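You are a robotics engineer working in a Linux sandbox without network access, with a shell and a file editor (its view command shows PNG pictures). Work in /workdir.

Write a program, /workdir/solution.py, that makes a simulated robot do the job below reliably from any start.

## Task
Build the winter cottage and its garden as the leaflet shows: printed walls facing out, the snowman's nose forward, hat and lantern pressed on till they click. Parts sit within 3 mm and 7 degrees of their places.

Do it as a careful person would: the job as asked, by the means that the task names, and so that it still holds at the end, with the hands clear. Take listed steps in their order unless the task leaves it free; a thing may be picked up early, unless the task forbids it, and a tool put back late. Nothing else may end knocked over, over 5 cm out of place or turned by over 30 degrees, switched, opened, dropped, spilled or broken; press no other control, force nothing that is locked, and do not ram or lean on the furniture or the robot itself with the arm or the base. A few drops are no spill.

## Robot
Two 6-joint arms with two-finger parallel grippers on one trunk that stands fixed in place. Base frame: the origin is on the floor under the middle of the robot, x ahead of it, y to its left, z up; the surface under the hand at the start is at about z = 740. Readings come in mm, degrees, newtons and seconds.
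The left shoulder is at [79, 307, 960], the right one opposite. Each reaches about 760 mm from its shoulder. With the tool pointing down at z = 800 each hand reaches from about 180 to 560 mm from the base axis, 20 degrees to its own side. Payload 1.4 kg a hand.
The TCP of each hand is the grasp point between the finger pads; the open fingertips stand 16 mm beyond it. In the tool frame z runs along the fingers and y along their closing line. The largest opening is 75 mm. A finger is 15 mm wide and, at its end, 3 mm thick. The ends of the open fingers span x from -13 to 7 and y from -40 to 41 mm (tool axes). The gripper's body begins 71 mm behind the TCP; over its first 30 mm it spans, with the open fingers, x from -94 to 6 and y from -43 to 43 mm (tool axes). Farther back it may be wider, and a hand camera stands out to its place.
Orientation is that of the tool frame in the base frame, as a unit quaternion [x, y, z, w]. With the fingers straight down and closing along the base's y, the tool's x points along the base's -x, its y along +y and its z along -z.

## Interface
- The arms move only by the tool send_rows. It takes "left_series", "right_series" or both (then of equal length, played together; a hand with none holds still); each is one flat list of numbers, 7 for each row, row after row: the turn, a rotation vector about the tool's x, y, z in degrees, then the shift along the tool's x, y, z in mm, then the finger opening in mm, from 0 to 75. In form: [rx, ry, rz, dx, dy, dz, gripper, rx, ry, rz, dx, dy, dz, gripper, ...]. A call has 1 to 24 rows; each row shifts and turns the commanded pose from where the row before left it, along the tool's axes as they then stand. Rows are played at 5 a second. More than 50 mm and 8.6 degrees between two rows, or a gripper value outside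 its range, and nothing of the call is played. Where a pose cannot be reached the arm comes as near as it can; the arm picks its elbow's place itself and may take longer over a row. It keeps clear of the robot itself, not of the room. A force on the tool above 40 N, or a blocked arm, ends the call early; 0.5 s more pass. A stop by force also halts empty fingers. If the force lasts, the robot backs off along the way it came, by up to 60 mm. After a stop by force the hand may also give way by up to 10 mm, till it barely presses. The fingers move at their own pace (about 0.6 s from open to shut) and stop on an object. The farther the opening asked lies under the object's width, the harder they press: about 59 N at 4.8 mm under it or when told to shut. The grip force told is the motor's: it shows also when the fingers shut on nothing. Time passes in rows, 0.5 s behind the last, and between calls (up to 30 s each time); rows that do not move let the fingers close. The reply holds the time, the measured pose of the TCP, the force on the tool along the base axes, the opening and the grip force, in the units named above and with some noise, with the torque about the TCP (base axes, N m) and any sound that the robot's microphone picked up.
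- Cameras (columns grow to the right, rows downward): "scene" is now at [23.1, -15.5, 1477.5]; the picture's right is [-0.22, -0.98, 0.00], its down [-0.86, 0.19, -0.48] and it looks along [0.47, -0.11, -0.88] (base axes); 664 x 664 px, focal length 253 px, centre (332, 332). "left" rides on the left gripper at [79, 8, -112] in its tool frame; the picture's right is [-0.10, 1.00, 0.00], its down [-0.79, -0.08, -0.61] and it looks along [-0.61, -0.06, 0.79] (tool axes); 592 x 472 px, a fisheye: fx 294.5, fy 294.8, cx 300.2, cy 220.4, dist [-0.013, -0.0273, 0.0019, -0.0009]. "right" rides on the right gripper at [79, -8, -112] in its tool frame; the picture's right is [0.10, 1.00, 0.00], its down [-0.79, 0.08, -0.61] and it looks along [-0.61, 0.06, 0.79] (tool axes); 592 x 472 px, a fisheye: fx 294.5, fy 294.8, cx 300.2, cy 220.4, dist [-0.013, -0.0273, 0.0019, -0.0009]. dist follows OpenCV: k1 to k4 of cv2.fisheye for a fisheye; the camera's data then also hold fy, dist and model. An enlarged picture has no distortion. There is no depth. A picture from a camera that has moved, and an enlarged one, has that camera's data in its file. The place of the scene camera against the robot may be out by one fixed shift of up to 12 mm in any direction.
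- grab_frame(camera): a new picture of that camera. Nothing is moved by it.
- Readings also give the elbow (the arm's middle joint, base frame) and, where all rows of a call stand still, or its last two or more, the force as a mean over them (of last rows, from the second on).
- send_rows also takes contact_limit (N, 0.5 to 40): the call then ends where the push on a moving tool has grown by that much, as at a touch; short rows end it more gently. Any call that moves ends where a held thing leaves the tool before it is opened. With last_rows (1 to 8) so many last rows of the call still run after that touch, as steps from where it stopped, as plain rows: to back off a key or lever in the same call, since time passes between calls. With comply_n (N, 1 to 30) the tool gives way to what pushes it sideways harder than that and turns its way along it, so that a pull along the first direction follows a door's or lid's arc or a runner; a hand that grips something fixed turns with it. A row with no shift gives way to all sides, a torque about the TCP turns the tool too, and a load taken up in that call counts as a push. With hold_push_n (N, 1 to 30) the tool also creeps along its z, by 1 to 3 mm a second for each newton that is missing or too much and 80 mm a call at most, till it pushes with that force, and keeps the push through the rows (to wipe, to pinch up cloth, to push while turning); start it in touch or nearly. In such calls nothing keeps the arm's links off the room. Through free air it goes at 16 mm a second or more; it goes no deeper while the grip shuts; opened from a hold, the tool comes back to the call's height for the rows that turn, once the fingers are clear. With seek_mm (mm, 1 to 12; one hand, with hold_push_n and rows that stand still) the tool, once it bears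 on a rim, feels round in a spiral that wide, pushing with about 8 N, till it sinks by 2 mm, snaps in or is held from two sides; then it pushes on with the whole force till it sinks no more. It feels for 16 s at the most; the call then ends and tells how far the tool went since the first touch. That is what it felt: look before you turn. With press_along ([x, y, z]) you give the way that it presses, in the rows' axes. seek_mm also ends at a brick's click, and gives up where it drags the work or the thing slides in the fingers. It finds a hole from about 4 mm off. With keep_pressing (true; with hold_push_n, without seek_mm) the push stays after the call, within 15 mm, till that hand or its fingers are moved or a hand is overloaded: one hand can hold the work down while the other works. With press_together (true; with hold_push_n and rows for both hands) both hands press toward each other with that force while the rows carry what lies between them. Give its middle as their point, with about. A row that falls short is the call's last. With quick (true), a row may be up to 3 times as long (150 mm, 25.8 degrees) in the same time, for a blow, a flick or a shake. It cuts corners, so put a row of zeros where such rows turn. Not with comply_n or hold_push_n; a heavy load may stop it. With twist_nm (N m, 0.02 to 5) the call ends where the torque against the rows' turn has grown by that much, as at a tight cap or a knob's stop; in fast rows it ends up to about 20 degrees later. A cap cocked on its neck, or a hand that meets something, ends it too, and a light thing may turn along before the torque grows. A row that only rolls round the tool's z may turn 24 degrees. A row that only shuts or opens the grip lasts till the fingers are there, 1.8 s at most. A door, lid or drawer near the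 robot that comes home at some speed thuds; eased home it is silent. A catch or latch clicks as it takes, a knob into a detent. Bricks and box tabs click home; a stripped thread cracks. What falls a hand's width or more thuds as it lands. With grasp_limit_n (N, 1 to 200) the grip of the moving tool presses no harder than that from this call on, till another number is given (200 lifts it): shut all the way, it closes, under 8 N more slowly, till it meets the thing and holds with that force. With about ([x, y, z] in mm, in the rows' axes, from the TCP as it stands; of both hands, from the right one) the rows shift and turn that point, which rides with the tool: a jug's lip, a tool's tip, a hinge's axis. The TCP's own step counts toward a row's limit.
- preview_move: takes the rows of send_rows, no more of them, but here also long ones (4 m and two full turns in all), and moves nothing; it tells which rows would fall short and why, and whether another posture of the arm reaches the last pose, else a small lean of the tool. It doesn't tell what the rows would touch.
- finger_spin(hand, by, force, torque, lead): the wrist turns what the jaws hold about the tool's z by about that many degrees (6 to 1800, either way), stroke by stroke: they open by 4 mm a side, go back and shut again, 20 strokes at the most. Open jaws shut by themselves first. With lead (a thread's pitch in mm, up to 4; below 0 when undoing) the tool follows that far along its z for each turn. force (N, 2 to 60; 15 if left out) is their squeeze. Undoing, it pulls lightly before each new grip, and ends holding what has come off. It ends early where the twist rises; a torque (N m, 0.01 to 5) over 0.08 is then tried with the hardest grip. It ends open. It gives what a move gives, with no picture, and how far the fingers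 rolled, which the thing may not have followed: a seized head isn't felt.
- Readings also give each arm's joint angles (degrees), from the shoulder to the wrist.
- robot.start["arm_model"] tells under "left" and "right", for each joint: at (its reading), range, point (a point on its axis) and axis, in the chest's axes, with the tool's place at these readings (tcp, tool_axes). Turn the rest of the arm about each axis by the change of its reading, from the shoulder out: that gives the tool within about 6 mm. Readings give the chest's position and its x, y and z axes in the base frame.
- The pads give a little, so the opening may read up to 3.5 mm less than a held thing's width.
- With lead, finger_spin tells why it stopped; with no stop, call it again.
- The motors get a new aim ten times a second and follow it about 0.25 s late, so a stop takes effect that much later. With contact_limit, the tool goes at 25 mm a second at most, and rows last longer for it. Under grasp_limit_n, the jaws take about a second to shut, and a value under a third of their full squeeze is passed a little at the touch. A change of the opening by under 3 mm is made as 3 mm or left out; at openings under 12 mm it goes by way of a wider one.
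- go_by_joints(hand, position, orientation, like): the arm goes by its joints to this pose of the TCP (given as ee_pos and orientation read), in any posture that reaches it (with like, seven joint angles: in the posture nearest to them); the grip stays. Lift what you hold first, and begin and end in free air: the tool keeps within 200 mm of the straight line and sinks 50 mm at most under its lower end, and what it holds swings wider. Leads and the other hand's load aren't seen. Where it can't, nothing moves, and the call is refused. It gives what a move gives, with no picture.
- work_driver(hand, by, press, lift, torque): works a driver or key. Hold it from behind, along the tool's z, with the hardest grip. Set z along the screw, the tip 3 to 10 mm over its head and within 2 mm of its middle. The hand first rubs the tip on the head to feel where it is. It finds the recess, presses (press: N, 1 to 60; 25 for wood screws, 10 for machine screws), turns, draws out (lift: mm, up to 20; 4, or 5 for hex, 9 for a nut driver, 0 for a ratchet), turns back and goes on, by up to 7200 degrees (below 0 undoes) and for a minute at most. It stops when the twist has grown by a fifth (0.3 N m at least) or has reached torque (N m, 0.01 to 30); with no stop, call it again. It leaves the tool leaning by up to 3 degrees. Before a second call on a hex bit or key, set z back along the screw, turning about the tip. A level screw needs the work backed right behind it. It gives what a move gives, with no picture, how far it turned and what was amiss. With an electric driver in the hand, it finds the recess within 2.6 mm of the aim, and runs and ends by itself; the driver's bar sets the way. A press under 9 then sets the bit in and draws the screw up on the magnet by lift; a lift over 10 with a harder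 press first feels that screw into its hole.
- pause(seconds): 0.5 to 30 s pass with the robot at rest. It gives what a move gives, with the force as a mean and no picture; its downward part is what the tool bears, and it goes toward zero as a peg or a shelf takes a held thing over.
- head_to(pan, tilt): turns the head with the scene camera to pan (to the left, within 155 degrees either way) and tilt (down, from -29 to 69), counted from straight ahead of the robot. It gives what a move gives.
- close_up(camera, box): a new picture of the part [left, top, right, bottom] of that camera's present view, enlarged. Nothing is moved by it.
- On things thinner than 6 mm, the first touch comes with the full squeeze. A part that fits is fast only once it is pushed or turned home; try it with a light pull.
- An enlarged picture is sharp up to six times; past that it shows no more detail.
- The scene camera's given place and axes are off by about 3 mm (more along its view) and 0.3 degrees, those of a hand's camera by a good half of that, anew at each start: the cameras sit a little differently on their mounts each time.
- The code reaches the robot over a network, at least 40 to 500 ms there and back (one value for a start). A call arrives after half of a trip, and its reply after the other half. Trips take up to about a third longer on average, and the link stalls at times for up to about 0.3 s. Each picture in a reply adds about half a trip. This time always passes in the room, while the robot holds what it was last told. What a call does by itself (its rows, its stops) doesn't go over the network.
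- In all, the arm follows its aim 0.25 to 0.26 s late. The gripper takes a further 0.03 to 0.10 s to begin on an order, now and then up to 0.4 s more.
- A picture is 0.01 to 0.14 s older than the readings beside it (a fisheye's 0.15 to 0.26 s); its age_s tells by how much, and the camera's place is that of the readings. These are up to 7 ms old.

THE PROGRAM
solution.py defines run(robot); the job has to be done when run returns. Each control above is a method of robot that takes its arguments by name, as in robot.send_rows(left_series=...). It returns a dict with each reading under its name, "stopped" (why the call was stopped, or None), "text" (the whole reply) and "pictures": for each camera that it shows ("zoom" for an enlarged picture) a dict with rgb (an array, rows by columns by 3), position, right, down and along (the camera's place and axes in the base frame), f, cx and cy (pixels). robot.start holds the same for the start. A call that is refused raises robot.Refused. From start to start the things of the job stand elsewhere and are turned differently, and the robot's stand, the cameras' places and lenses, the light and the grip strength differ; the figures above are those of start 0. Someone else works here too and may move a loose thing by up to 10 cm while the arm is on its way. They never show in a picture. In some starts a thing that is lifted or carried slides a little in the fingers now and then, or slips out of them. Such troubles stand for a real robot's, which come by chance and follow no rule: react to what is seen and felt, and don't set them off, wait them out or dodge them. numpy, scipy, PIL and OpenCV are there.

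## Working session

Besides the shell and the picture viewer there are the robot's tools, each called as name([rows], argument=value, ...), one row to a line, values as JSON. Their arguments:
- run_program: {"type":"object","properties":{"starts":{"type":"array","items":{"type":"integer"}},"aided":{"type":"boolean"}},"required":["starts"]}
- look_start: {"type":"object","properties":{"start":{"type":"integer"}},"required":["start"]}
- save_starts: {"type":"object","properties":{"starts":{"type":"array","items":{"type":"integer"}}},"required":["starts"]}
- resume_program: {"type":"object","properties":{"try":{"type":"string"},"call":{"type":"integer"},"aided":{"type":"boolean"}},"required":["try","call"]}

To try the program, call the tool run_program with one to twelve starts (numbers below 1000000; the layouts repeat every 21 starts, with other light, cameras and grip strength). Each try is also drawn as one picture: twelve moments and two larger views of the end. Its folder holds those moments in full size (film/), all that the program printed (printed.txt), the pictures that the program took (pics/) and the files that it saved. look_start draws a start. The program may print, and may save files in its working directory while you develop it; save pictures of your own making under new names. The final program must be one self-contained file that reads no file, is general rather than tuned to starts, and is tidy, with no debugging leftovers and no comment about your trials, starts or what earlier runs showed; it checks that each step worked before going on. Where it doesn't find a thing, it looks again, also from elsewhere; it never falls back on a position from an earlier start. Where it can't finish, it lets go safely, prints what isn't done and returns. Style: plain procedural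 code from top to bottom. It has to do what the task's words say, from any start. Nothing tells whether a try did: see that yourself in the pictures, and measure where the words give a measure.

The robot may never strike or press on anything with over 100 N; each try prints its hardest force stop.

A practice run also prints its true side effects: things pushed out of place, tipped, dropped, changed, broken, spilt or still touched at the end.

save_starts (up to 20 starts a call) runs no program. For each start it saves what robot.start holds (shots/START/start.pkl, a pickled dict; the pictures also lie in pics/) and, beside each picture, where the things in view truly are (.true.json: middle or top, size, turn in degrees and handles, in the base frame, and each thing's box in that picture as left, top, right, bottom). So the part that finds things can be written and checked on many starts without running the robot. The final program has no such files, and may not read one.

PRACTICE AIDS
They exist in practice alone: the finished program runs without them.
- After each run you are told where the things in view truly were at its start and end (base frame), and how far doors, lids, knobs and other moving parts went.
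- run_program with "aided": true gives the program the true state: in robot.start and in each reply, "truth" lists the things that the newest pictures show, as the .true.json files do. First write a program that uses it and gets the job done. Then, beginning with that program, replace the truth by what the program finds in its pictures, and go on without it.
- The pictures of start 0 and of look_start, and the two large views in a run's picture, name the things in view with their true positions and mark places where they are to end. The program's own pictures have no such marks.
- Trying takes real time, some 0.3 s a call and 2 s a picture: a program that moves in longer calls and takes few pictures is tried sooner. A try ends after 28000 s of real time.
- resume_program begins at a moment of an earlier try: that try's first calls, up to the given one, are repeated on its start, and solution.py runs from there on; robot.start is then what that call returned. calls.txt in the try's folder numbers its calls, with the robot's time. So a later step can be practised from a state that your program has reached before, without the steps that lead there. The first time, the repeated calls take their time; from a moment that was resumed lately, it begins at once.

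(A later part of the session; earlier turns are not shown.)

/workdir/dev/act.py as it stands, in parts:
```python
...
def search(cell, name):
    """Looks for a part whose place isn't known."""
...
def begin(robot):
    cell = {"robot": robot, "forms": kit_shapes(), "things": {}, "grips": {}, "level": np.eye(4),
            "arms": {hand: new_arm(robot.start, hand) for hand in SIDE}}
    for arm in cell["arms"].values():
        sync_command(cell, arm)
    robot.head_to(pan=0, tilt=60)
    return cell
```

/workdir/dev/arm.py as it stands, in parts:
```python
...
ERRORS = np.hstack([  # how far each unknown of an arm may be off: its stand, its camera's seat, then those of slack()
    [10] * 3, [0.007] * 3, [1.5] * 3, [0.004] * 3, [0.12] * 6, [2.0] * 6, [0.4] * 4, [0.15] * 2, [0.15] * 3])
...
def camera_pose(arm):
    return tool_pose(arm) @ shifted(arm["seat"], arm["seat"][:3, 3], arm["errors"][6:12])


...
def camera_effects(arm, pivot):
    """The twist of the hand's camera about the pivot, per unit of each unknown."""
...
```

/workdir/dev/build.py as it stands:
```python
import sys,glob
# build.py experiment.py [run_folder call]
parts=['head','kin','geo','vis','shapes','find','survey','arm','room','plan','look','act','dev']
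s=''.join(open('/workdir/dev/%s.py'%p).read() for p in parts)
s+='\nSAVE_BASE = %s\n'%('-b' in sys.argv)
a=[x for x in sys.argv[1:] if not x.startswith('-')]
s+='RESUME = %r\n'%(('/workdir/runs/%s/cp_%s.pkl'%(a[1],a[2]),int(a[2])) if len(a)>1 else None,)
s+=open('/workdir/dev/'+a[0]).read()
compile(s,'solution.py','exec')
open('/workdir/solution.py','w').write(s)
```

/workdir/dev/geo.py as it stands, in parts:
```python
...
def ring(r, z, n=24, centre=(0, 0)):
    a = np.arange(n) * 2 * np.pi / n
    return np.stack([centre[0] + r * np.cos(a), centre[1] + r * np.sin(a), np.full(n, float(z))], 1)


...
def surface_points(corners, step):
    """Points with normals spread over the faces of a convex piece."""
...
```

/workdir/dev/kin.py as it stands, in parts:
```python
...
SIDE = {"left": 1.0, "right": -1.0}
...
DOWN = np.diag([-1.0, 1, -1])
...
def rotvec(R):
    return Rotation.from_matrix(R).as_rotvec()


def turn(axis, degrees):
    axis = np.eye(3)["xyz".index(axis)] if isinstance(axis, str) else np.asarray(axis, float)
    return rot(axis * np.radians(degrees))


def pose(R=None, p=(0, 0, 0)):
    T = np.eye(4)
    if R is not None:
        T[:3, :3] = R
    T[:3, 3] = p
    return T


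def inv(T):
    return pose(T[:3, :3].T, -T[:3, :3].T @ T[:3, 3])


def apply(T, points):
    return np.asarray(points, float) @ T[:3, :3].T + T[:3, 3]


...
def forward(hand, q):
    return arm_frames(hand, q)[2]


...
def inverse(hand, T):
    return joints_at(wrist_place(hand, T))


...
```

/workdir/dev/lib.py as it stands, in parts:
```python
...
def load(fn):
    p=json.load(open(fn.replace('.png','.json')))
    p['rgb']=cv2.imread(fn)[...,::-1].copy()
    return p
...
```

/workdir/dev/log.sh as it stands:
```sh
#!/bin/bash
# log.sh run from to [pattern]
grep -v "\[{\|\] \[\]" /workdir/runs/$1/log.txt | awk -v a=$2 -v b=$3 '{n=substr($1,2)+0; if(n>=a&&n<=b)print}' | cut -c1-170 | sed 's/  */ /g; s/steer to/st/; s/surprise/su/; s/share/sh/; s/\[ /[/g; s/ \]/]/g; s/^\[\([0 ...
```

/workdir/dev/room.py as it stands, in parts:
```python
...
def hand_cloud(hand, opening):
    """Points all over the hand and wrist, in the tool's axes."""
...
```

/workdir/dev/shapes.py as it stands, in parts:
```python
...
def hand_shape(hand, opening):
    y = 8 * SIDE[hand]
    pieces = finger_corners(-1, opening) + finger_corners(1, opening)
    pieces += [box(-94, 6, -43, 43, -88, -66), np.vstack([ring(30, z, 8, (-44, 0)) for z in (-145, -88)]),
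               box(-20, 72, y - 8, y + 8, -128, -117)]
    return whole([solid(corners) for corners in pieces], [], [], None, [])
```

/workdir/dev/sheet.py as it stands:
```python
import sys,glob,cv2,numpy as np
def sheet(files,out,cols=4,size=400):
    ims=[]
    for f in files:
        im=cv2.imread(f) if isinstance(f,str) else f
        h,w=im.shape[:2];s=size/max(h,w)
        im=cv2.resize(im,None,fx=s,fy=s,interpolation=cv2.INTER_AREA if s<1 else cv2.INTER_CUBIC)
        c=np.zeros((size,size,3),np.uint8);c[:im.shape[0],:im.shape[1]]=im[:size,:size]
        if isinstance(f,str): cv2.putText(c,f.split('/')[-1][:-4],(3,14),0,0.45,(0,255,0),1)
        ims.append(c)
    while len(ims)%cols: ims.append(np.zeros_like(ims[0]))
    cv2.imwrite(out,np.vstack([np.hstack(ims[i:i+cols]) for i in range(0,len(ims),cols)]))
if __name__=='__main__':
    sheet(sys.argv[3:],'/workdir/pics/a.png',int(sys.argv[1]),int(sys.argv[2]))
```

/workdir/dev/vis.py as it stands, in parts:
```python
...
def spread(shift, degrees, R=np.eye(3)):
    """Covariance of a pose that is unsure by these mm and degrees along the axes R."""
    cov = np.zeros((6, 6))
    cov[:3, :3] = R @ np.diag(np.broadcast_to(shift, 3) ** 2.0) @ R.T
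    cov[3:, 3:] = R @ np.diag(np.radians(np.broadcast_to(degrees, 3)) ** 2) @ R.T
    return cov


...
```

```bash
cd /workdir; python3 dev/sheet.py 2 700 runs/019_start2/film/08_281s.png runs/019_start2/film/09_352s.png runs/019_start2/fit_0141_snowman_head.jpg runs/019_start2/fit_0201_hat.jpg
```

```text
(no output)
```

View /workdir/pics/a.png

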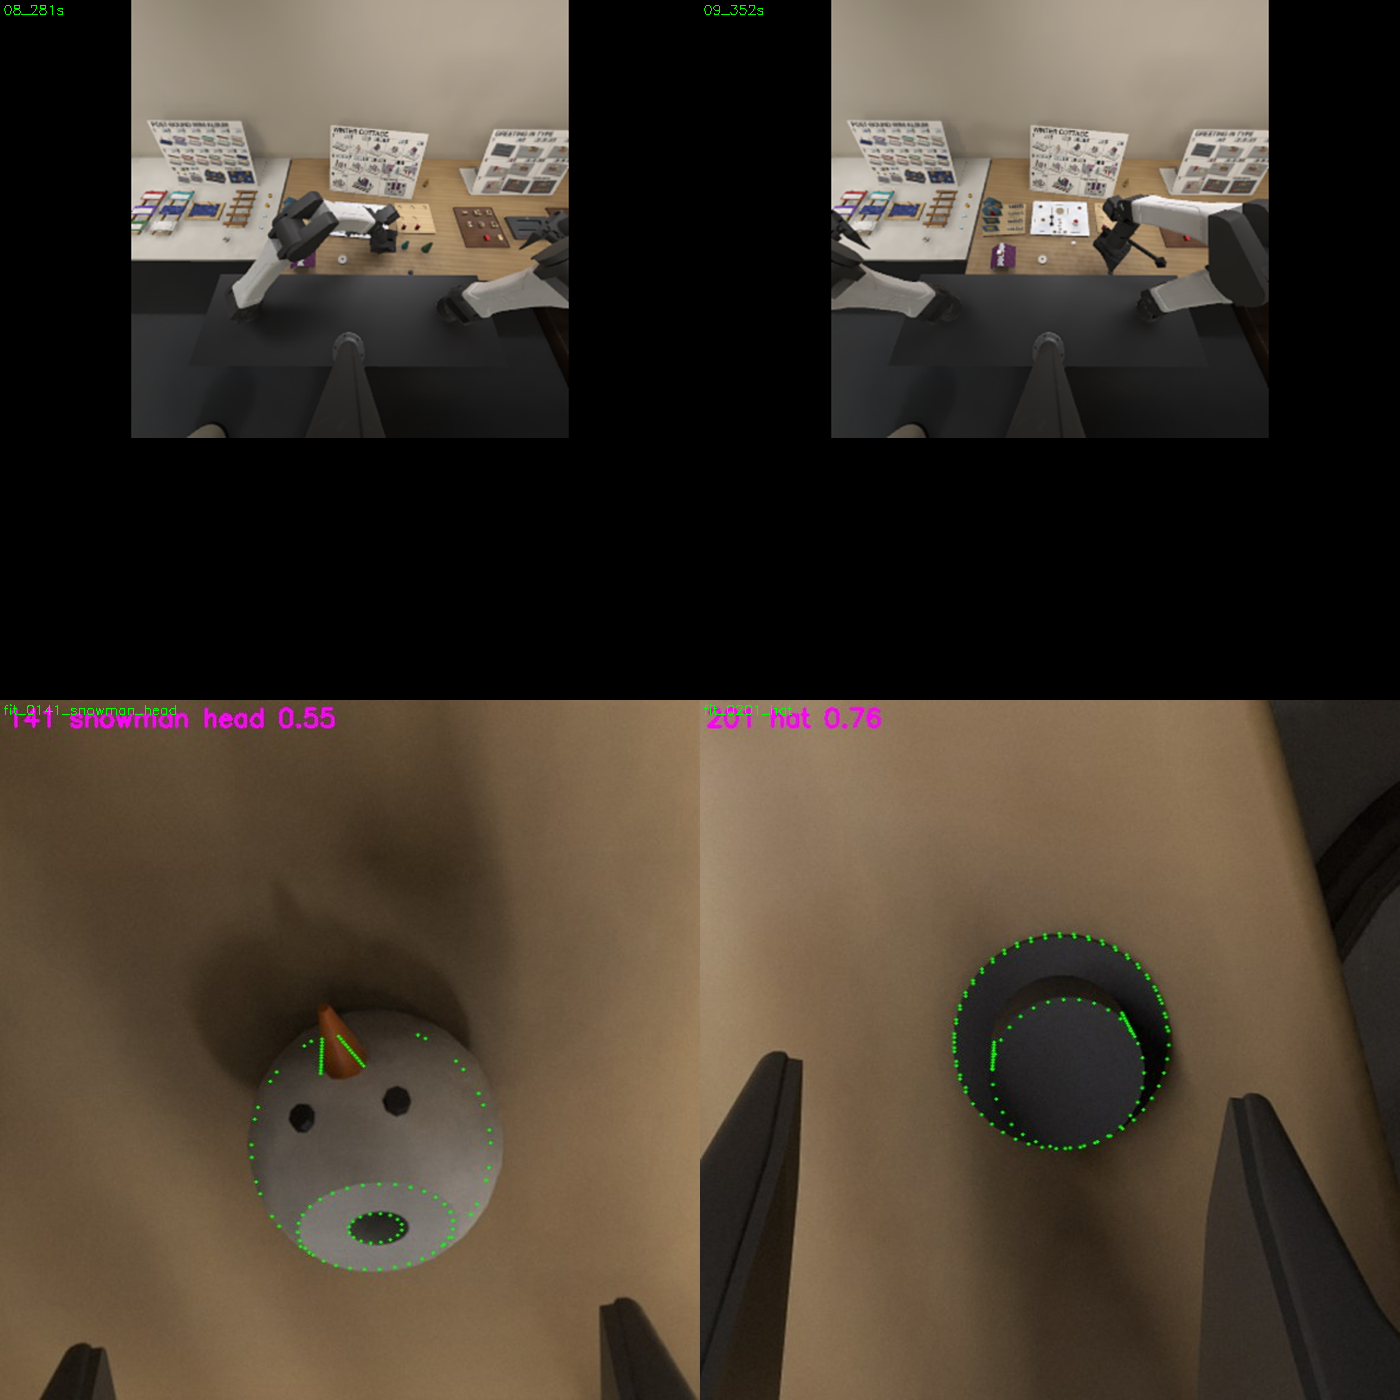

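```bash
cd /workdir/dev; ./log.sh 019_start2 0 135 "fit|plan|IN" | cut -c1-130 | head -60; cat > /tmp/a2.py <<'E'
exec(open('/workdir/dev/lib.py').read())
for n in (39,135):
    c=pickle.load(open(f'/workdir/runs/019_start2/cp_{n}.pkl','rb'))
    for h,a in c['arms'].items():
        print(n,h,a['errors'].round(2)); print('   sd',np.sqrt(np.diag(a['doubt'])).round(2))
L=pickle.load(open('/workdir/runs/019_start2/fits.pkl','rb'))
for e in L[:10]: print(e['n'],e['hand'],e['q'].round())
E
python3 /tmp/a2.py
```

```text
14 fit base sh 0.91 n 574 su 1.9 d [-13. 13.3 -23.5] [3.2 4.9 -1.1]
16 fit base sh 0.95 n 574 su 3.4 d [-6.6 18.1 0.3] [3. 1.2 -0.3]
19 fit base sh 0.79 n 570 su 2.1 d [8.6 -2. 2.6] [0. -1. 0.2]
21 fit base sh 0.74 n 540 su 2.7 d [-1.2 -1.6 4.4] [-0.3 -0.2 0.5]
24 fit base sh 0.96 n 484 su 3.3 d [9.9 2.6 0.8] [0.1 -0.8 0.5]
27 fit base sh 0.97 n 547 su 1.5 d [0.7 5.5 7.9] [0. -4.3 2.2]
29 fit base sh 0.96 n 521 su 1.1 d [0.3 6.1 -0.5] [0.5 -0.2 0.1]
32 fit base sh 0.93 n 539 su 1.0 d [0.4 -3.7 -2.9] [-0.1 0.1 -0.2]
34 fit base sh 0.82 n 584 su 0.9 d [-1.8 0.3 0.4] [-0.1 0.1 0.]
36 fit base sh 0.97 n 533 su 0.6 d [0.5 0.6 1.4] [0.2 -0.1 -0.1]
39 CHECKPOINT snowman body cpu 9
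39 plan snowman body right goal 0.2 [-20. 23. 129. 24. 89. -10.]
42 fit snowman body sh 0.78 n 159 col 0.66 su 1.1 d [-0.9 0.6 0.1] [-0.3 0. 0.]
48 fit base sh 0.95 n 482 su 1.1 d [-2. -0.1 -1.] [-0.1 0.2 0.2]
48 fit held snowman body sh 0.78 n 162 col 0.57 su 0.6 d [0.2 0. -0.3] [0.6 -1. -0.]
50 fit base sh 0.97 n 377 su 1.0 d [0.1 -0.6 0.1] [-0. -0. -0.2]
55 IN snowman body attempt 0 high -1.4
59 fit snowman body sh 0.82 n 140 col 0.41 su 1.4 d [-0.2 -0.4 0.4] [1.2 -1.4 0.]
60 CHECKPOINT lamp post cpu 10
60 plan lamp post right goal 0.4 [-0. 50. 79. 41. 90. 0.]
62 fit holder sh 0.78 n 345 su 1.1 d [0.4 -2.9 -0.9] [-0.1 0. -0.2]
63 fit lamp post sh 0.77 n 171 col 0.67 su 0.8 d [-0.4 0. -0.1] [-0.1 -0.4 0.]
70 fit base sh 0.97 n 477 su 1.4 d [-0.2 1.9 0.3] [0.3 -0. 0.1]
70 fit held lamp post sh 0.77 n 102 col 0.57 su 0.9 d [0.1 0.6 0.8] [0.8 -1.2 0.]
72 fit base sh 0.98 n 354 su 1.0 d [-0.4 -0.5 -0.3] [-0.1 0. -0.1]
75 IN lamp post attempt 0 high -0.7
79 fit lamp post sh 0.67 n 168 col 0.60 su 1.0 d [0.4 -0.3 1.3] [0.5 0.1 -0.]
80 CHECKPOINT lantern cpu 12
80 plan lantern right goal 10.2 [30. 34. 127. 21. 66. 84.]
83 fit lantern sh 0.80 n 88 col 0.74 su 0.7 d [-0.2 1. -0.1] [0. -0. -0.2]
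91 fit base sh 0.95 n 367 su 0.4 d [0.6 0.3 1.] [0. -0.1 -0.]
91 fit lamp post sh 0.52 n 65 col 0.00 su 1.3 d [0.3 -0.4 -0.] [0. 0. 0.]
91 fit held lantern sh 0.76 n 78 col 0.61 su 1.0 d [-0.3 -1.1 0.4] [-0. -0.1 -0.]
93 fit base sh 0.95 n 363 su 0.8 d [-0.5 0.5 0.1] [0.1 -0. 0.1]
102 fit base sh 0.95 n 362 su 0.3 d [0.1 0. -0.] [0. 0. -0.]
102 fit lamp post sh 0.45 n 65 col 0.00 su 0.4 d [-0. -0. -0.] [0. -0. -0.]
102 fit held lantern sh 0.83 n 79 col 0.55 su 0.9 d [-0.7 -0.9 -0.1] [0.5 -0.6 -0.]
109 fit base sh 0.96 n 364 su 0.3 d [0.1 -0.1 0.] [-0. -0. -0.]
109 fit lamp post sh 0.50 n 64 col 0.00 su 0.9 d [-0.2 0.2 -0.] [-0. -0. -0.]
109 fit held lantern sh 0.83 n 79 col 0.54 su 0.3 d [-0.3 -0.3 0.] [0.3 -0.1 -0.]
118 fit base sh 0.96 n 364 su 0.7 d [-0.1 0.6 0.5] [0.1 -0. 0.1]
118 fit lamp post sh 0.52 n 65 col 0.00 su 0.2 d [-0.1 0. -0.] [-0. -0. -0.]
118 fit held lantern sh 0.82 n 81 col 0.54 su 0.1 d [-0. -0.1 0.] [0.1 -0. 0.]
130 IN lantern attempt 3 high -1.1
134 fit lantern sh 0.53 n 68 col 0.58 su 2.5 d [-1.1 1. -0.7] [-0.1 0. 0.]
135 CHECKPOINT snowman head cpu 14
135 plan snowman head left goal 4.6 [59. 48. 90. 19. 70. -39.]
39 left [-9.61  0.89 -9.4  -0.01 -0.    0.    0.66 -0.71  0.12 -0.    0.    0.    0.02 -0.01  0.02  0.03 -0.01 -0.01  0.57 -2.8   1.9  -5.73  0.2   1.65 -0.29  0.24  0.18  0.16
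  0.11  0.1  -0.08 -0.18  0.18]
   sd [3.14 3.2  4.52 0.   0.01 0.01 0.79 0.84 1.28 0.   0.   0.   0.12 0.12 0.12 0.12 0.12 0.12 0.45 0.8  0.6  0.54 0.17 0.37 0.34 0.39 0.33 0.36 0.12 0.13 0.07 0.12 0.09]
39 right [17.98  1.72  1.63 -0.01 -0.01  0.   -0.98  0.25  0.93  0.   -0.    0.    0.    0.01  0.   -0.   -0.   -0.   -0.96  0.27  0.79  3.06 -1.48  1.9   0.08 -0.06 -0.11 -0.05
  0.   -0.02 -0.09 -0.   -0.06]
   sd [2.71 3.11 3.23 0.   0.   0.01 0.82 0.82 1.28 0.   0.   0.   0.12 0.12 0.12 0.12 0.12 0.12 0.43 0.62 0.6  0.45 0.16 0.31 0.3  0.39 0.33 0.35 0.14 0.14 0.09 0.12 0.1 ]
135 left [-9.61  0.89 -9.4  -0.01 -0.    0.    0.66 -0.71  0.12 -0.    0.    0.    0.02 -0.01  0.02  0.03 -0.01 -0.01  0.57 -2.8   1.9  -5.73  0.2   1.65 -0.29  0.24  0.18  0.16
  0.11  0.1  -0.08 -0.18  0.18]
   sd [3.14 3.2  4.52 0.   0.01 0.01 0.79 0.84 1.28 0.   0.   0.   0.12 0.12 0.12 0.12 0.12 0.12 0.45 0.8  0.6  0.54 0.17 0.37 0.34 0.39 0.33 0.36 0.12 0.13 0.07 0.12 0.09]
135 right [21.04  2.22  0.45 -0.01 -0.01  0.   -0.65  0.49 -0.28  0.    0.    0.   -0.04  0.03  0.03  0.01  0.01  0.   -0.91 -0.1   0.77  3.4  -1.61  1.99  0.24 -0.03  0.15  0.04
  0.05 -0.01 -0.14 -0.1   0.  ]
   sd [2.25 2.73 1.98 0.   0.   0.01 0.52 0.72 0.69 0.   0.   0.   0.1  0.11 0.11 0.12 0.11 0.11 0.39 0.53 0.39 0.19 0.12 0.25 0.27 0.37 0.18 0.33 0.13 0.12 0.02 0.03 0.03]
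14 left [ 31.  13. 121.  17.  84. -11.]
16 left [ 57.  71.  22.  89. 128.  50.]
19 left [ 11.  47.  60.  81.  59. -93.]
21 left [ 59.  41.  76.  48. 110. -82.]
24 left [21. 32. 73. 79. 75. 98.]
27 right [ 22.  18. 115.  19.  84. -10.]
29 right [ 55.  44.  53.  76. 106.  78.]
32 right [  5.  42.  66.  68.  61. -91.]
34 right [-14. -20. 148.  31.  57. -98.]
36 right [ 67.  29.  94.  52. 120. -33.]
```

```bash
cd /workdir/dev; ls ../runs | tr '\n' ' '; ls ../runs/*/fits.pkl | wc -l; cat > /tmp/a3.py <<'E'
exec(open('/workdir/dev/lib.py').read())
from scipy.optimize import least_squares
def data(run,hand):
    L=pickle.load(open(run+'/fits.pkl','rb'))
    cps=sorted(glob.glob(run+'/cp_*.pkl'),key=lambda s:int(s.split('_')[-1][:-4]))
    B=pickle.load(open(cps[0],'rb'))['things']['base']['T']
    return [e for e in L if e['tag']=='board base' and e['hand']==hand and e['share']>0.55 and 'cov' in e],B
def resid(err,E,B,hand,floor=True):
    out=[]
    for e in E:
        arm={'hand':hand,'q':e['q'],'way':e['way'],'errors':err,'seat':e['seat']}
        C=camera_pose(arm)
        seen=C@inv(e['cam'])@e['T']
        piv=apply(B@inv(e['T']),e['pivot'])
        d=np.hstack([apply(seen@inv(B),piv)-piv,rotvec((seen@inv(B))[:3,:3])])
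        ef=camera_effects(arm,piv)[:,12:18]*0.12
        cov=e['cov']+ef@ef.T+spread(0.1,0.02)
        out.append((d,np.linalg.solve(np.linalg.cholesky(cov),d)))
    return out
def batch(E,B,hand,S):
    def f(x):
        err=x*S; err[12:18]=0
        return np.hstack([r[1] for r in resid(err,E,B,hand)]+[x])
    r=least_squares(f,np.zeros(len(S)),loss='linear')
    err=r.x*S; err[12:18]=0
    return err,r
if __name__=='__main__':
  for run in sorted(glob.glob('/workdir/runs/01[5-9]_start*')):
    if not os.path.exists(run+'/fits.pkl'): continue
    for hand in SIDE:
        try: E,B=data(run,hand)
        except Exception as x: print(run,x); break
        E=E[:5]
        if len(E)<5 or E[0]['n']>30: continue
        err,r=batch(E,B,hand,ERRORS)
        print(run[-11:],hand[0],'chi %.0f prior %.0f'%((r.fun[:-33]**2).sum(),(r.x**2).sum()),'stand',err[:3].round(),np.degrees(err[3:6]).round(1),'off',err[18:24].round(1),'sag',err[24:28].round(1),err[28:].round(2))
E
python3 /tmp/a3.py
```

```text
002_start0 003_start0 004_start1 004_start12 004_start13 004_start2 004_start3 004_start5 004_start6 004_start7 005_start1 006_start13 007_start13 008_start13 008_start34 008_start55 008_start76 009_start0 010_start0 010_start10 010_start11 010_start14 010_start15 010_start16 010_start17 010_start18 010_start19 010_start4 010_start8 010_start9 011_start2 012_start11 012_start13 012_start15 012_start16 012_start17 012_start19 012_start8 012_start9 013_start11 013_start13 013_start15 013_start16 013_start9 014_start13 014_start15 014_start16 014_start9 015_start11 015_start13 015_start15 015_start16 015_start8 015_start9 016_start13 017_start13 018_start13 019_start13 019_start15 019_start16 019_start2 020_start13 020_start15 020_start2 17
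015_start11 l chi 2 prior 4 stand [-9. -2.  0.] [ 0.3 -0.2  0.1] off [-0.1 -0.5  0.5 -0.7 -0.2 -2.2] sag [0.2 0.1 0.1 0. ] [ 0.05  0.02 -0.1  -0.01 -0.03]
015_start13 l chi 2 prior 7 stand [-10.   8.  -1.] [ 0.3 -0.3 -0. ] off [-0.2 -0.4 -0.  -1.2  0.5 -1.6] sag [ 0.2  0.1  0.1 -0. ] [ 0.05 -0.   -0.1  -0.04 -0.07]
015_start15 l chi 4 prior 22 stand [25.  0. -3.] [ 0.3 -0.2 -0.2] off [-1.3  0.1 -0.1  5.  -2.5 -3.4] sag [ 0.2  0.  -0.1 -0.1] [ 0.05 -0.04 -0.15  0.01 -0.07]
015_start16 l chi 2 prior 8 stand [10.  5.  3.] [ 0.4 -0.3 -0.1] off [ 0.   0.3  0.6  0.3  1.3 -0.6] sag [ 0.1 -0.   0.  -0.2] [ 0.03 -0.05 -0.12  0.04 -0.02]
/015_start8 r chi 4 prior 18 stand [-25.  18.   4.] [-0.2 -0.4 -0.3] off [ 2.8  0.2  0.2 -0.7  2.1 -1.3] sag [ 0.1  0.1  0.2 -0.2] [ 0.1  -0.05 -0.18  0.01 -0.02]
/015_start9 l chi 4 prior 6 stand [11.  2.  3.] [ 0.4 -0.2 -0.1] off [-0.5  0.3  0.2  2.4 -0.6  1.4] sag [ 0.1  0.1  0.1 -0. ] [ 0.02  0.   -0.11 -0.04 -0.08]
019_start13 l chi 2 prior 7 stand [-9.  8. -1.] [ 0.3 -0.3  0. ] off [-0.2 -0.3 -0.  -1.1  0.6 -1.7] sag [ 0.1  0.1  0.1 -0. ] [ 0.05 -0.   -0.08 -0.04 -0.06]
019_start13 r chi 3 prior 10 stand [-5.  7. -1.] [-0.3 -0.3 -0.1] off [-0.2 -0.3  0.2 -1.2 -1.4  1.8] sag [ 0.3 -0.   0.  -0. ] [ 0.02 -0.01 -0.17 -0.01  0.01]
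019_start15 l chi 3 prior 21 stand [26.  0. -2.] [ 0.2 -0.2 -0.2] off [-1.3  0.3  0.1  4.9 -2.5 -3.4] sag [ 0.1 -0.  -0.1 -0.1] [ 0.03 -0.04 -0.16  0.02 -0.1 ]
019_start15 r chi 4 prior 4 stand [ 8. -0. -1.] [-0.1 -0.1  0.1] off [ 0.1 -0.5  0.6 -0.8  0.1 -1.4] sag [ 0.1 -0.   0.1  0.1] [ 0.03  0.04 -0.15 -0.02 -0.01]
019_start16 l chi 3 prior 7 stand [10.  5.  3.] [ 0.4 -0.4 -0.1] off [ 0.   0.4  0.6  0.3  1.3 -0.6] sag [ 0.1 -0.   0.1 -0.1] [ 0.04 -0.04 -0.11  0.02 -0.01]
019_start16 r chi 3 prior 17 stand [27.  0. -1.] [-0.3 -0.2  0.2] off [-0.6  0.3  0.7  4.  -2.6 -1.6] sag [ 0.1  0.1 -0.  -0.1] [ 0.09 -0.03 -0.14  0.02 -0.05]
/019_start2 l chi 63 prior 23 stand [ -9.   2. -12.] [-0.3  0.1 -0. ] off [ 0.8 -3.   1.8 -5.5  0.5  1.9] sag [-0.3  0.2  0.2  0.1] [ 0.11  0.08 -0.11 -0.16  0.26]
/019_start2 r chi 2 prior 10 stand [17.  2.  2.] [-0.4 -0.2  0.1] off [-1.1  0.3  0.8  3.  -1.4  1.8] sag [ 0.1 -0.1 -0.2 -0.1] [-0.01 -0.03 -0.1   0.01 -0.06]
```

```bash
cd /workdir/dev; cat > /tmp/a4.py <<'E'
__name__='x'
exec(open('/tmp/a3.py').read())
E,B=data('/workdir/runs/019_start2','left')
S=ERRORS.copy(); S[:3]=20; S[18:24]=3
for k in range(5):
    F=[e for i,e in enumerate(E[:5]) if i!=k]
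    err,r=batch(F,B,'left',S)
    d=resid(err,[E[k]],B,'left')[0][0]
    print(k,'chi %.0f prior %.0f'%((r.fun[:-33]**2).sum(),(r.x**2).sum()),err[:3].round(),err[18:24].round(1),'left out',d[:3].round(1),np.degrees(d[3:]).round(1),E[k]['way'])
E
python3 /tmp/a4.py; ls ../runs/019_start2/pics | head -24; sed -n 10,25p ../runs/019_start2/calls.txt | tr '\n' ';'; grep -n "STOP\|TEXT" ../runs/019_start2/log.txt | head -3
```

```text
0 chi 36 prior 16 [ -7.   1. -15.] [ 0.8 -4.7  4.  -6.6  0.5  2.1] left out [-3.9 -0.6 -3.8] [-1.1 -0.6  0. ] [ 1.  1.  1. -1. -1. -1.]
1 chi 8 prior 9 [-16.   7.  -7.] [ 0.5 -1.5  0.1 -5.3 -0.   1.6] left out [ -8.3  12.4 -10.6] [ 2.   1.3 -0.1] [ 1.  1. -1.  1.  1.  1.]
2 chi 35 prior 19 [ -3.   6. -13.] [ 1.6 -4.3  2.9 -5.9  0.2  2.8] left out [ 3.4 -8.7  2.5] [ 0.1 -0.3 -0.1] [-1. -1.  1.  1. -1. -1.]
3 chi 48 prior 16 [-13.   1.  -9.] [ 0.7 -2.6  1.8 -6.   0.8  1.8] left out [ 0.7 -3.2  5.8] [-0.3 -0.4  0.3] [ 1. -1.  1. -1.  1.  1.]
4 chi 30 prior 17 [ -8.   5. -12.] [ 0.8 -2.6  1.4 -5.6  0.5  2.2] left out [11.6  4.   0.8] [ 0.4 -0.8  0.5] [-1. -1. -1.  1. -1.  1.]
000_left.json
000_left.png
000_right.json
000_right.png
000_scene.json
000_scene.png
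008_scene.json
008_scene.png
009_zoom.json
009_zoom.png
010_zoom.json
010_zoom.png
011_zoom.json
011_zoom.png
012_zoom.json
012_zoom.png
013_zoom.json
013_zoom.png
014_zoom.json
014_zoom.png
017_left.json
017_left.png
019_left.json
019_left.png
10 12.2 s close_up;11 12.3 s close_up;12 12.4 s close_up;13 23.8 s send_rows;14 24.1 s grab_frame;15 28.1 s send_rows;16 28.2 s grab_frame;17 31.8 s send_rows;18 35.0 s send_rows;19 35.1 s grab_frame;20 38.8 s send_rows;21 38.9 s grab_frame;22 43.1 s send_rows;23 47.1 s send_rows;24 47.2 s grab_frame;25 52.2 s send_rows;99:[130 216s] TEXT heard: snap
189:[251 406s] STOPPED stopped in row 3 (right hand): the arm was blocked (forearm on something outside); the commanded pose is now the measured one
191:[253 408s] STOPPED stopped in row 7 (right hand): the arm was blocked (forearm on something outside); the commanded pose is now the measured one
```

```bash
cd /workdir/dev; cat > e14.py <<'E'

def experiment(robot):
    cell = begin(robot)
    arm = cell["arms"]["right"]
    A = forward("right", arm["aim"])
    out = []
    def row(a, b):
        s = inv(a) @ b
        return list(np.degrees(rotvec(s[:3, :3]))) + list(s[:3, 3]) + [30.0]
    for y in (-120, -300):
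      for yaw in (0, -35, -70, 70, 110):
        for lean in (-25, 0, 25):
          for z in (755, 800, 850):
            R = turn("y", lean) @ turn("z", yaw) @ DOWN
            P = [A, pose(R, (380, y, z + 30))] + [pose(R, (x, y, z)) for x in np.arange(350, 160, -8.5)]
            rows = sum([row(a, b) for a, b in zip(P, P[1:])], [])
            try:
                r = robot.preview_move(right_series=[float(v) for v in rows])
            except Exception as e:
                r = {"text": str(e)}
            out.append((y, yaw, lean, z, P, {k: v for k, v in r.items() if k != "pictures"}))
    pickle.dump(out, open("prev.pkl", "wb"))
E
python3 build.py e14.py
```

```text
(no output)
```

run_program(starts=[2])

```text
start 2: the program ran to its end; ended at 12 s after 93 calls; force stops 0; side effects: none; picture: runs/021_start2/film.png
truly, at the start (base frame, mm): snowy garden base middle [436.0, -49.0, 749.0], turned -95.0 degrees; door gable middle [456.0, 260.0, 800.0], turned -87.0 degrees; window gable middle [495.0, 262.0, 800.0], turned -87.0 degrees; side wall middle [376.0, 255.0, 780.0], turned -87.0 degrees; side wall middle [416.0, 258.0, 780.0], turned -87.0 degrees; picket fence middle [382.0, 151.0, 767.0], turned -87.0 degrees; picket fence middle [422.0, 154.0, 767.0], turned -87.0 degrees; picket fence middle [462.0, 156.0, 767.0], turned -87.0 degrees; picket fence middle [502.0, 159.0, 767.0], turned -87.0 degrees; cottage roof middle [259.0, 193.0, 778.0], turned -86.0 degrees; battery tea light middle [248.0, 28.0, 758.0], turned -26.0 degrees; green paper tree middle [291.0, -320.0, 788.0], turned -99.0 degrees; teal paper tree middle [304.0, -235.0, 779.0], turned -44.0 degrees; snowman body middle [309.0, -401.0, 772.0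], turned -17.0 degrees; snowman head middle [280.0, -138.0, 749.0], turned 177.0 degrees; lamp post middle [508.0, -304.0, 780.0], turned -142.0 degrees
truly, at the end (base frame, mm): snowy garden base middle [436.0, -49.0, 749.0], turned -95.0 degrees; door gable middle [456.0, 260.0, 800.0], turned -87.0 degrees; window gable middle [495.0, 262.0, 800.0], turned -87.0 degrees; side wall middle [376.0, 255.0, 780.0], turned -87.0 degrees; side wall middle [416.0, 258.0, 780.0], turned -87.0 degrees; picket fence middle [382.0, 151.0, 767.0], turned -87.0 degrees; picket fence middle [422.0, 154.0, 767.0], turned -87.0 degrees; picket fence middle [462.0, 156.0, 767.0], turned -87.0 degrees; picket fence middle [502.0, 159.0, 767.0], turned -87.0 degrees; cottage roof middle [259.0, 193.0, 778.0], turned -86.0 degrees; battery tea light middle [248.0, 28.0, 758.0], turned -26.0 degrees; green paper tree middle [291.0, -320.0, 788.0], turned -99.0 degrees; teal paper tree middle [304.0, -235.0, 779.0], turned -44.0 degrees; snowman body middle [309.0, -401.0, 772.0], turned -17.0 degrees; snowman head middle [280.0, -138.0, 749.0], turned 177.0 degrees; lamp post middle [508.0, -304.0, 780.0], turned -142.0 degrees
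```

```bash
cd /workdir/dev; cat > /tmp/a5.py <<'E'
import pickle
o=pickle.load(open('/workdir/runs/021_start2/prev.pkl','rb'))
for k in (3,48,49): print(o[k][:4], str(o[k][5])[:900],'\n')
E
python3 /tmp/a5.py
```

```text
(-120, 0, 0, 755) {'stopped': None, 'text': "right hand would fall short: row 24 (row 24: the arm would meet the robot's body; short by 8.0 mm and 0.0 degrees; no clear posture reaches the last pose from here; it does with the tool turned by [0.0, 15.0, 0.0] degrees about the base axes)", 'right hand would fall short': "row 24 (row 24: the arm would meet the robot's body; short by 8.0 mm and 0.0 degrees; no clear posture reaches the last pose from here; it does with the tool turned by [0.0, 15.0, 0.0] degrees about the base axes)"} 

(-300, 0, 0, 755) {'stopped': None, 'text': "right hand would fall short: row 20, 21, 22, 23, 24 (row 20: the arm would meet the robot's body; short by 9.0 mm and 0.0 degrees; no clear posture reaches the last pose from here; it does with the tool turned by [-21.0, 21.0, 0.0] degrees about the base axes)", 'right hand would fall short': "row 20, 21, 22, 23, 24 (row 20: the arm would meet the robot's body; short by 9.0 mm and 0.0 degrees; no clear posture reaches the last pose from here; it does with the tool turned by [-21.0, 21.0, 0.0] degrees about the base axes)"} 

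(-300, 0, 0, 800) {'stopped': None, 'text': "right hand would fall short: row 18, 19, 20, 21, 22, 23, 24 (row 18: the arm would meet the robot's body; short by 3.0 mm and 0.0 degrees; no clear posture reaches the last pose from here)", 'right hand would fall short': "row 18, 19, 20, 21, 22, 23, 24 (row 18: the arm would meet the robot's body; short by 3.0 mm and 0.0 degrees; no clear posture reaches the last pose from here)"} 
```

```bash
cd /workdir/dev; cat > /tmp/a5.py <<'E'
exec(open('/workdir/dev/lib.py').read())
import re
o=pickle.load(open('/workdir/runs/021_start2/prev.pkl','rb'))
D=[]
for y,yaw,lean,z,P,r in o:
    m=re.search(r"\(row (\d+): (.*?); short by ([\d.]+) mm and ([\d.]+)",r['text'])
    if not m: T=P[-1]; why='ok'
    else:
        k=int(m[1]); T=P[k].copy(); T[0,3]+=float(m[3]); why=m[2][-22:]
        if k<=2: why='early '+why
    c=apply(T,hand_cloud('right',30)); q=inverse('right',T)
    # distance of the cloud from the plate
    d=np.linalg.norm(np.maximum(np.abs(c-(0,0,903.5))-(152,400,18.5),0),axis=1); i=d.argmin()
    D.append((T,why))
    if 'body' in why: print(y,yaw,lean,z,'x %.0f'%T[0,3],why[:5],'gap %.0f'%d[i],apply(inv(T),c[i]).round(),c[i].round(),q.round()[[2,3]])
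pickle.dump(D,open('/tmp/D.pkl','wb'))
import collections; print(collections.Counter(w for _,w in D))
E
python3 /tmp/a5.py | sed 's/  */ /g'
```

```text
-120 0 -25 755 x 309 meet gap 46 [ 88. -8. -138.] [ 171. -128. 843.] [138. -0.]
-120 0 -25 800 x 291 meet gap 0 [ 92. -4. -138.] [ 149. -124. 886.] [139. 11.]
-120 0 -25 850 x 174 meet gap 0 [ 7. -15. -52.] [ 146. -135. 894.] [146. 35.]
-120 0 0 755 x 171 meet gap 0 [ 70. -26. -138.] [ 101. -146. 893.] [143. 18.]
-120 0 0 800 x 172 meet gap 0 [ 72. -16. -117.] [ 100. -136. 917.] [140. 31.]
-120 0 0 850 x 171 meet gap 12 [ 7. -15. -52.] [ 164. -135. 902.] [135. 44.]
-120 0 25 800 x 174 meet gap 2 [ 74. -8. -102.] [ 150. -128. 924.] [124. 47.]
-120 -35 -25 755 x 302 meet gap 43 [ 84. -22. -138.] [170. -90. 846.] [145. -5.]
-120 -35 -25 800 x 230 meet gap 0 [ 72. -16. -128.] [115. -92. 887.] [153. 11.]
-120 -35 -25 850 x 204 meet gap 0 [ 7. -38. -70.] [ 149. -147. 902.] [149. 31.]
-120 -35 0 755 x 205 meet gap 0 [ 70. -26. -138.] [ 133. -101. 893.] [143. 18.]
-120 -35 0 800 x 205 meet gap 0 [ 72. -16. -117.] [137. -92. 917.] [140. 31.]
-120 -35 0 850 x 196 meet gap 15 [ 6. -43. -66.] [ 167. -152. 916.] [136. 44.]
-120 -35 25 755 x 183 meet gap 0 [ 106. -26. -102.] [134. -80. 890.] [128. 38.]
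-120 -35 25 800 x 198 meet gap 11 [ 97. -17. -102.] [160. -78. 930.] [124. 49.]
-120 -70 -25 755 x 266 meet gap 8 [ -44. -42. -200.] [ 159. -176. 926.] [157. -11.]
-120 -70 -25 800 x 248 meet gap 0 [ 70. -26. -138.] [145. -63. 905.] [157. 7.]
-120 -70 0 755 x 225 meet gap 12 [ 106. -26. -138.] [164. -29. 893.] [146. 17.]
-120 -70 0 800 x 225 meet gap 12 [ 106. -26. -102.] [164. -29. 902.] [143. 30.]
-120 -70 0 850 x 208 meet gap 14 [ 6. -43. -66.] [ 166. -129. 916.] [140. 44.]
-120 -70 25 755 x 198 meet gap 36 [ 106. -26. -102.] [186. -29. 873.] [131. 39.]
-120 -70 25 800 x 207 meet gap 43 [ 106. -26. -102.] [195. -29. 918.] [128. 50.]
-120 -70 25 850 x 207 meet gap 40 [ 7. -24. -12.] [ 189. -122. 871.] [124. 61.]
-120 70 -25 755 x 248 meet gap 0 [ -49. 40. -189.] [149. -60. 917.] [143. 2.]
-120 70 -25 800 x 244 meet gap 0 [ 106. 10. -138.] [ 145. -216. 906.] [141. 14.]
-120 70 -25 850 x 225 meet gap 0 [ 6. 43. -88.] [ 149. -111. 912.] [138. 30.]
-120 70 0 755 x 226 meet gap 28 [ 106. 10. -138.] [ 180. -216. 893.] [131. 23.]
-120 70 0 800 x 226 meet gap 28 [ 106. 10. -102.] [ 180. -216. 902.] [129. 34.]
-120 70 0 850 x 208 meet gap 14 [ 6. 43. -66.] [ 166. -111. 916.] [126. 45.]
-120 70 25 755 x 198 meet gap 51 [ 106. 10. -102.] [ 199. -216. 867.] [118. 42.]
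-120 70 25 800 x 207 meet gap 45 [ 6. 43. -66.] [ 196. -111. 878.] [115. 52.]
-120 110 -25 755 x 262 meet gap 0 [ -44. 42. -205.] [125. -93. 918.] [145. -1.]
-120 110 -25 800 x 275 meet gap 6 [ -44. 42. -161.] [157. -93. 923.] [142. 11.]
-120 110 -25 850 x 260 meet gap 5 [-94. 43. -88.] [157. -46. 899.] [139. 26.]
-120 110 0 755 x 254 meet gap 47 [ -44. 42. -145.] [199. -93. 900.] [132. 23.]
-120 110 0 800 x 254 meet gap 29 [-94. 43. -88.] [181. -46. 888.] [129. 33.]
-120 110 0 850 x 214 meet gap 0 [-94. 38. -52.] [147. -45. 902.] [130. 45.]
-120 110 25 755 x 223 meet gap 47 [-94. 43. -88.] [194. -46. 865.] [118. 44.]
-120 110 25 800 x 210 meet gap 21 [-94. 43. -66.] [173. -46. 890.] [119. 52.]
-300 0 -25 755 x 309 meet gap 46 [ 88. -8. -138.] [ 171. -308. 843.] [155. -13.]
-300 0 -25 800 x 291 meet gap 0 [ 92. -4. -138.] [ 149. -304. 886.] [156. 3.]
-300 0 -25 850 x 260 meet gap 0 [ 106. -26. -102.] [ 121. -326. 898.] [155. 24.]
-300 0 0 755 x 206 meet gap 0 [ 70. -26. -138.] [ 136. -326. 893.] [155. 14.]
-300 0 0 800 x 217 meet gap 0 [ 72. -16. -117.] [ 145. -316. 917.] [149. 30.]
-300 0 0 850 x 228 meet gap 30 [ 106. -26. -102.] [ 122. -326. 952.] [141. 44.]
-300 0 25 800 x 174 meet gap 2 [ 74. -8. -102.] [ 150. -308. 924.] [139. 46.]
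-300 0 25 850 x 176 meet gap 30 [ 7. -24. -21.] [ 179. -324. 872.] [135. 59.]
-300 -35 -25 755 x 302 meet gap 43 [ 84. -21. -138.] [ 170. -270. 846.] [158. -15.]
-300 -35 -25 800 x 240 meet gap 0 [ 72. -16. -128.] [ 124. -272. 887.] [167. 7.]
-300 -35 -25 850 x 239 meet gap 0 [ 70. -26. -102.] [ 130. -281. 912.] [159. 28.]
-300 -35 0 755 x 205 meet gap 0 [ 70. -26. -138.] [ 133. -281. 893.] [156. 13.]
-300 -35 0 800 x 205 meet gap 0 [ 72. -16. -117.] [ 137. -272. 917.] [153. 30.]
-300 -35 0 850 x 196 meet gap 15 [ 6. -43. -66.] [ 167. -332. 916.] [148. 46.]
-300 -35 25 755 x 183 meet gap 0 [ 106. -26. -102.] [ 134. -260. 890.] [139. 36.]
-300 -35 25 800 x 198 meet gap 11 [ 97. -17. -102.] [ 160. -258. 930.] [134. 48.]
-300 -35 25 850 x 198 meet gap 37 [ 7. -24. -12.] [ 185. -316. 869.] [131. 61.]
-300 -70 -25 755 x 266 meet gap 8 [ -44. -42. -200.] [ 159. -356. 926.] [170. -22.]
-300 -70 -25 800 x 248 meet gap 0 [ 70. -26. -138.] [ 145. -243. 905.] [170. 5.]
-300 -70 -25 850 x 225 meet gap 0 [ 6. -43. -88.] [ 149. -309. 912.] [164. 33.]
-300 -70 0 755 x 225 meet gap 12 [ 106. -26. -138.] [ 164. -209. 893.] [156. 14.]
-300 -70 0 800 x 225 meet gap 12 [ 106. -26. -102.] [ 164. -209. 902.] [152. 30.]
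-300 -70 0 850 x 208 meet gap 14 [ 6. -43. -66.] [ 166. -309. 916.] [149. 47.]
-300 -70 25 755 x 198 meet gap 36 [ 106. -26. -102.] [ 186. -209. 873.] [139. 37.]
-300 -70 25 800 x 207 meet gap 43 [ 106. -26. -102.] [ 195. -209. 918.] [136. 49.]
-300 -70 25 850 x 207 meet gap 40 [ 7. -24. -12.] [ 189. -302. 871.] [132. 62.]
-300 70 -25 755 x 248 meet gap 0 [ -49. 40. -189.] [ 149. -240. 917.] [174. -23.]
-300 70 -25 800 x 244 meet gap 0 [ 106. 10. -138.] [ 145. -396. 906.] [170. 5.]
-300 70 -25 850 x 225 meet gap 0 [ 6. 43. -88.] [ 149. -291. 912.] [164. 33.]
-300 70 0 755 x 226 meet gap 28 [ 106. 10. -138.] [ 180. -396. 893.] [156. 14.]
-300 70 0 800 x 226 meet gap 28 [ 106. 10. -102.] [ 180. -396. 902.] [152. 30.]
-300 70 0 850 x 208 meet gap 14 [ 6. 43. -66.] [ 166. -291. 916.] [149. 47.]
-300 70 25 755 x 198 meet gap 51 [ 106. 10. -102.] [ 199. -396. 867.] [139. 37.]
-300 70 25 800 x 207 meet gap 45 [ 6. 43. -66.] [ 196. -291. 878.] [136. 49.]
-300 70 25 850 x 207 meet gap 40 [ 7. 27. -24.] [ 192. -297. 883.] [132. 62.]
-300 110 -25 800 x 275 meet gap 6 [ -44. 42. -161.] [ 157. -273. 923.] [171. -2.]
-300 110 -25 850 x 260 meet gap 5 [-94. 43. -88.] [ 157. -226. 899.] [166. 26.]
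-300 110 0 755 x 254 meet gap 47 [ -44. 42. -145.] [ 199. -273. 900.] [156. 13.]
-300 110 0 800 x 254 meet gap 29 [-94. 43. -88.] [ 181. -226. 888.] [152. 30.]
-300 110 0 850 x 214 meet gap 0 [-94. 38. -52.] [ 147. -225. 902.] [153. 49.]
-300 110 25 755 x 223 meet gap 47 [-94. 43. -88.] [ 194. -226. 865.] [140. 40.]
-300 110 25 800 x 210 meet gap 21 [-94. 43. -66.] [ 173. -226. 890.] [141. 51.]
-300 110 25 850 x 208 meet gap 17 [-94. 38. -52.] [ 168. -225. 926.] [137. 65.]
Counter({" meet the robot's body": 82, 'early (1 is at the shoulder)': 4, 'ok': 2, '(1 is at the shoulder)': 2})
```

```bash
cd /workdir/dev; cat > /tmp/a5.py <<'E'
exec(open('/workdir/dev/lib.py').read())
import re
o=pickle.load(open('/workdir/runs/021_start2/prev.pkl','rb'))
for y,yaw,lean,z,P,r in o:
    if y!=-120 or yaw not in (0,-35): continue
    m=re.search(r"short: row ([\d, ]+) \(row (\d+): (.*?); short by ([\d.]+) mm and ([\d.]+)",r['text'])
    if m: print(yaw,lean,z,[round(P[int(k)][0,3]) for k in m[1].split(',')],m[2],m[4],m[5])
    else: print(yaw,lean,z,r['text'][:80])
E
python3 /tmp/a5.py | sed 's/  */ /g'
```

```text
0 -25 755 [299, 290, 282, 274, 265, 256, 248, 240, 231, 222, 214, 206, 197, 188, 180, 172, 163] 8 10.0 0.0
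0 -25 800 [282, 274, 265, 256, 248, 240, 231, 222, 214, 206, 197, 188, 180, 172, 163] 10 9.0 0.0
0 -25 850 [172, 163] 23 3.0 0.0
0 0 755 [163] 24 8.0 0.0
0 0 800 [163] 24 9.0 0.0
0 0 850 [163] 24 8.0 0.0
0 25 755 every row is in reach
0 25 800 [172, 163] 23 3.0 0.0
0 25 850 [380, 172, 163] 1 31.0 5.0
-35 -25 755 [290, 282, 274, 265, 256, 248, 240, 231, 222, 214, 206, 197, 188, 180, 172, 163] 9 11.0 0.0
-35 -25 800 [222, 214, 206, 197, 188, 180, 172, 163] 17 8.0 0.0
-35 -25 850 [197, 188, 180, 172, 163] 20 7.0 0.0
-35 0 755 [197, 188, 180, 172, 163] 20 8.0 0.0
-35 0 800 [197, 188, 180, 172, 163] 20 8.0 0.0
-35 0 850 [188, 180, 172, 163] 21 8.0 0.0
-35 25 755 [180, 172, 163] 22 3.0 0.0
-35 25 800 [188, 180, 172, 163] 21 9.0 0.0
-35 25 850 [380, 188, 180, 172, 163] 1 19.0 5.0
```

```bash
cd /workdir/dev; cat > /tmp/a6.py <<'E'
exec(open('/workdir/dev/lib.py').read())
from scipy.optimize import least_squares
D=[(T,w) for T,w in pickle.load(open('/tmp/D.pkl','rb')) if w.startswith(' meet')]
D1=[T for T,w in D if T[1,3]>-200]
def boxd(c,X,z0,z1):
    d=np.stack([c[:,0]-X,np.maximum(z0-c[:,2],c[:,2]-z1)],1)
    return np.linalg.norm(np.maximum(d,0),axis=1)+np.minimum(d.max(1),0)
pieces=[p['corners'] for p in hand_shape('right',30)['solids']]
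core=np.vstack([np.vstack([c,surface_points(c,8)[:,:3]]) for c in pieces[:-1]+[np.vstack([ring(42,z,8,(-44,0)) for z in (-205,-145)])]])
def gaps(p,T):
    X,z0,z1,cx,cy,cz,r=p
    a=boxd(apply(T,core),X,z0,z1); b=boxd(apply(T,[[cx,cy,cz]]),X,z0,z1)[0]-r
    return a.min(),b,core[a.argmin()]
best=None
for z0 in (700,780):
  for z1 in (850,880):
    for cx in (90,120):
        r=least_squares(lambda p:[min(gaps(p,T)[:2]) for T in D1],[170,z0,z1,cx,-8,-125,20],loss='soft_l1',f_scale=3)
        if best is None or r.cost<best.cost: best=r
print(best.x.round(),best.cost)
for T,w in D:
    g=gaps(best.x,T)
    if T[1,3]>-200 or abs(min(g[:2]))>8: print(T[:3,3].round(),T[:3,0].round(1),'%.0f %.0f'%g[:2],g[2].round())
E
python3 /tmp/a6.py | sed 's/  */ /g'
```

```text
[ 180. 793. 865. 97. -15. -112. -5.] 368.0891893462777
[ 309. -120. 755.] [-0.9 0. -0.4] 73 -1 [ -2. 0. -145.]
[ 291. -120. 800.] [-0.9 0. -0.4] 70 0 [ 6. -43. -88.]
[ 174. -120. 850.] [-0.9 0. -0.4] -13 50 [ 7. -22. -4.]
[ 171. -120. 755.] [-1. 0. 0.] -16 7 [ 7. -15. -70.]
[ 172. -120. 800.] [-1. 0. 0.] -15 52 [ 7. -15. -30.]
[ 171. -120. 850.] [-1. 0. 0.] -16 102 [ 7. -15. 16.]
[ 174. -120. 800.] [-0.9 0. 0.4] -10 82 [ 7. -15. -4.]
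[ 302. -120. 755.] [-0.7 0.6 -0.3] 58 -0 [ 6. -43. -88.]
[ 230. -120. 800.] [-0.7 0.6 -0.3] -7 4 [ 6. -43. -78.]
[ 204. -120. 850.] [-0.7 0.6 -0.3] -1 54 [ 7. -23. -25.]
[ 205. -120. 755.] [-0.8 0.6 0. ] -4 7 [ 6. -43. -88.]
[ 205. -120. 800.] [-0.8 0.6 0. ] -2 52 [ 7. -38. -52.]
[ 196. -120. 850.] [-0.8 0.6 0. ] -2 102 [ 7. -22. -4.]
[ 183. -120. 755.] [-0.7 0.6 0.3] -2 33 [ 7. -31. -37.]
[ 198. -120. 800.] [-0.7 0.6 0.3] 1 78 [ 7. -18. 16.]
[ 266. -120. 755.] [-0.3 0.9 -0.1] 10 1 [ 6. -43. -88.]
[ 248. -120. 800.] [-0.3 0.9 -0.1] -4 21 [ 6. -43. -78.]
[ 225. -120. 755.] [-0.3 0.9 0. ] 3 7 [ 6. -43. -88.]
[ 225. -120. 800.] [-0.3 0.9 0. ] 3 52 [ 6. -43. -66.]
[ 208. -120. 850.] [-0.3 0.9 0. ] 5 102 [ 7. -22. -4.]
[ 198. -120. 755.] [-0.3 0.9 0.1] 5 30 [ 7. -28. -30.]
[ 207. -120. 800.] [-0.3 0.9 0.1] 3 69 [ 7. -18. 16.]
[ 207. -120. 850.] [-0.3 0.9 0.1] 3 116 [ 7. -18. 16.]
[ 248. -120. 755.] [-0.3 -0.9 -0.1] -8 9 [ 6. 43. -88.]
[ 244. -120. 800.] [-0.3 -0.9 -0.1] -7 33 [ 6. 43. -79.]
[ 225. -120. 850.] [-0.3 -0.9 -0.1] 7 83 [ 7. 28. -30.]
[ 226. -120. 755.] [-0.3 -0.9 0. ] 3 32 [ 6. 43. -88.]
[ 226. -120. 800.] [-0.3 -0.9 0. ] 3 59 [ 6. 43. -66.]
[ 208. -120. 850.] [-0.3 -0.9 0. ] 6 102 [ 7. 21. -4.]
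[ 198. -120. 755.] [-0.3 -0.9 0.1] 5 53 [ 7. 28. -30.]
[ 207. -120. 800.] [-0.3 -0.9 0.1] 3 77 [ 7. 18. 16.]
[ 262. -120. 755.] [ 0.3 -0.9 0.1] -14 83 [-70. 43. -88.]
[ 275. -120. 800.] [ 0.3 -0.9 0.1] -8 112 [-94. 43. -88.]
[ 260. -120. 850.] [ 0.3 -0.9 0.1] 3 135 [-94. 38. -52.]
[ 254. -120. 755.] [ 0.3 -0.9 0. ] 2 127 [-94. 43. -88.]
[ 254. -120. 800.] [ 0.3 -0.9 0. ] 2 135 [-94. 43. -66.]
[ 214. -120. 850.] [ 0.3 -0.9 0. ] 1 132 [-32. 24. -15.]
[ 223. -120. 755.] [ 0.3 -0.9 -0.1] 4 139 [-94. 38. -52.]
[ 210. -120. 800.] [ 0.3 -0.9 -0.1] -1 127 [-68. 35. -45.]
[ 260. -300. 850.] [-0.9 0. -0.4] 60 50 [ 7. 24. -48.]
[ 217. -300. 800.] [-1. 0. 0.] 30 52 [ 7. -15. -4.]
[ 228. -300. 850.] [-1. 0. 0.] 41 102 [ 7. -15. 16.]
[ 174. -300. 800.] [-0.9 0. 0.4] -10 82 [ 7. -15. -4.]
[ 176. -300. 850.] [-0.9 0. 0.4] -16 132 [ 7. -15. 16.]
[ 239. -300. 850.] [-0.7 0.6 -0.3] 24 54 [ 7. -31. -37.]
```

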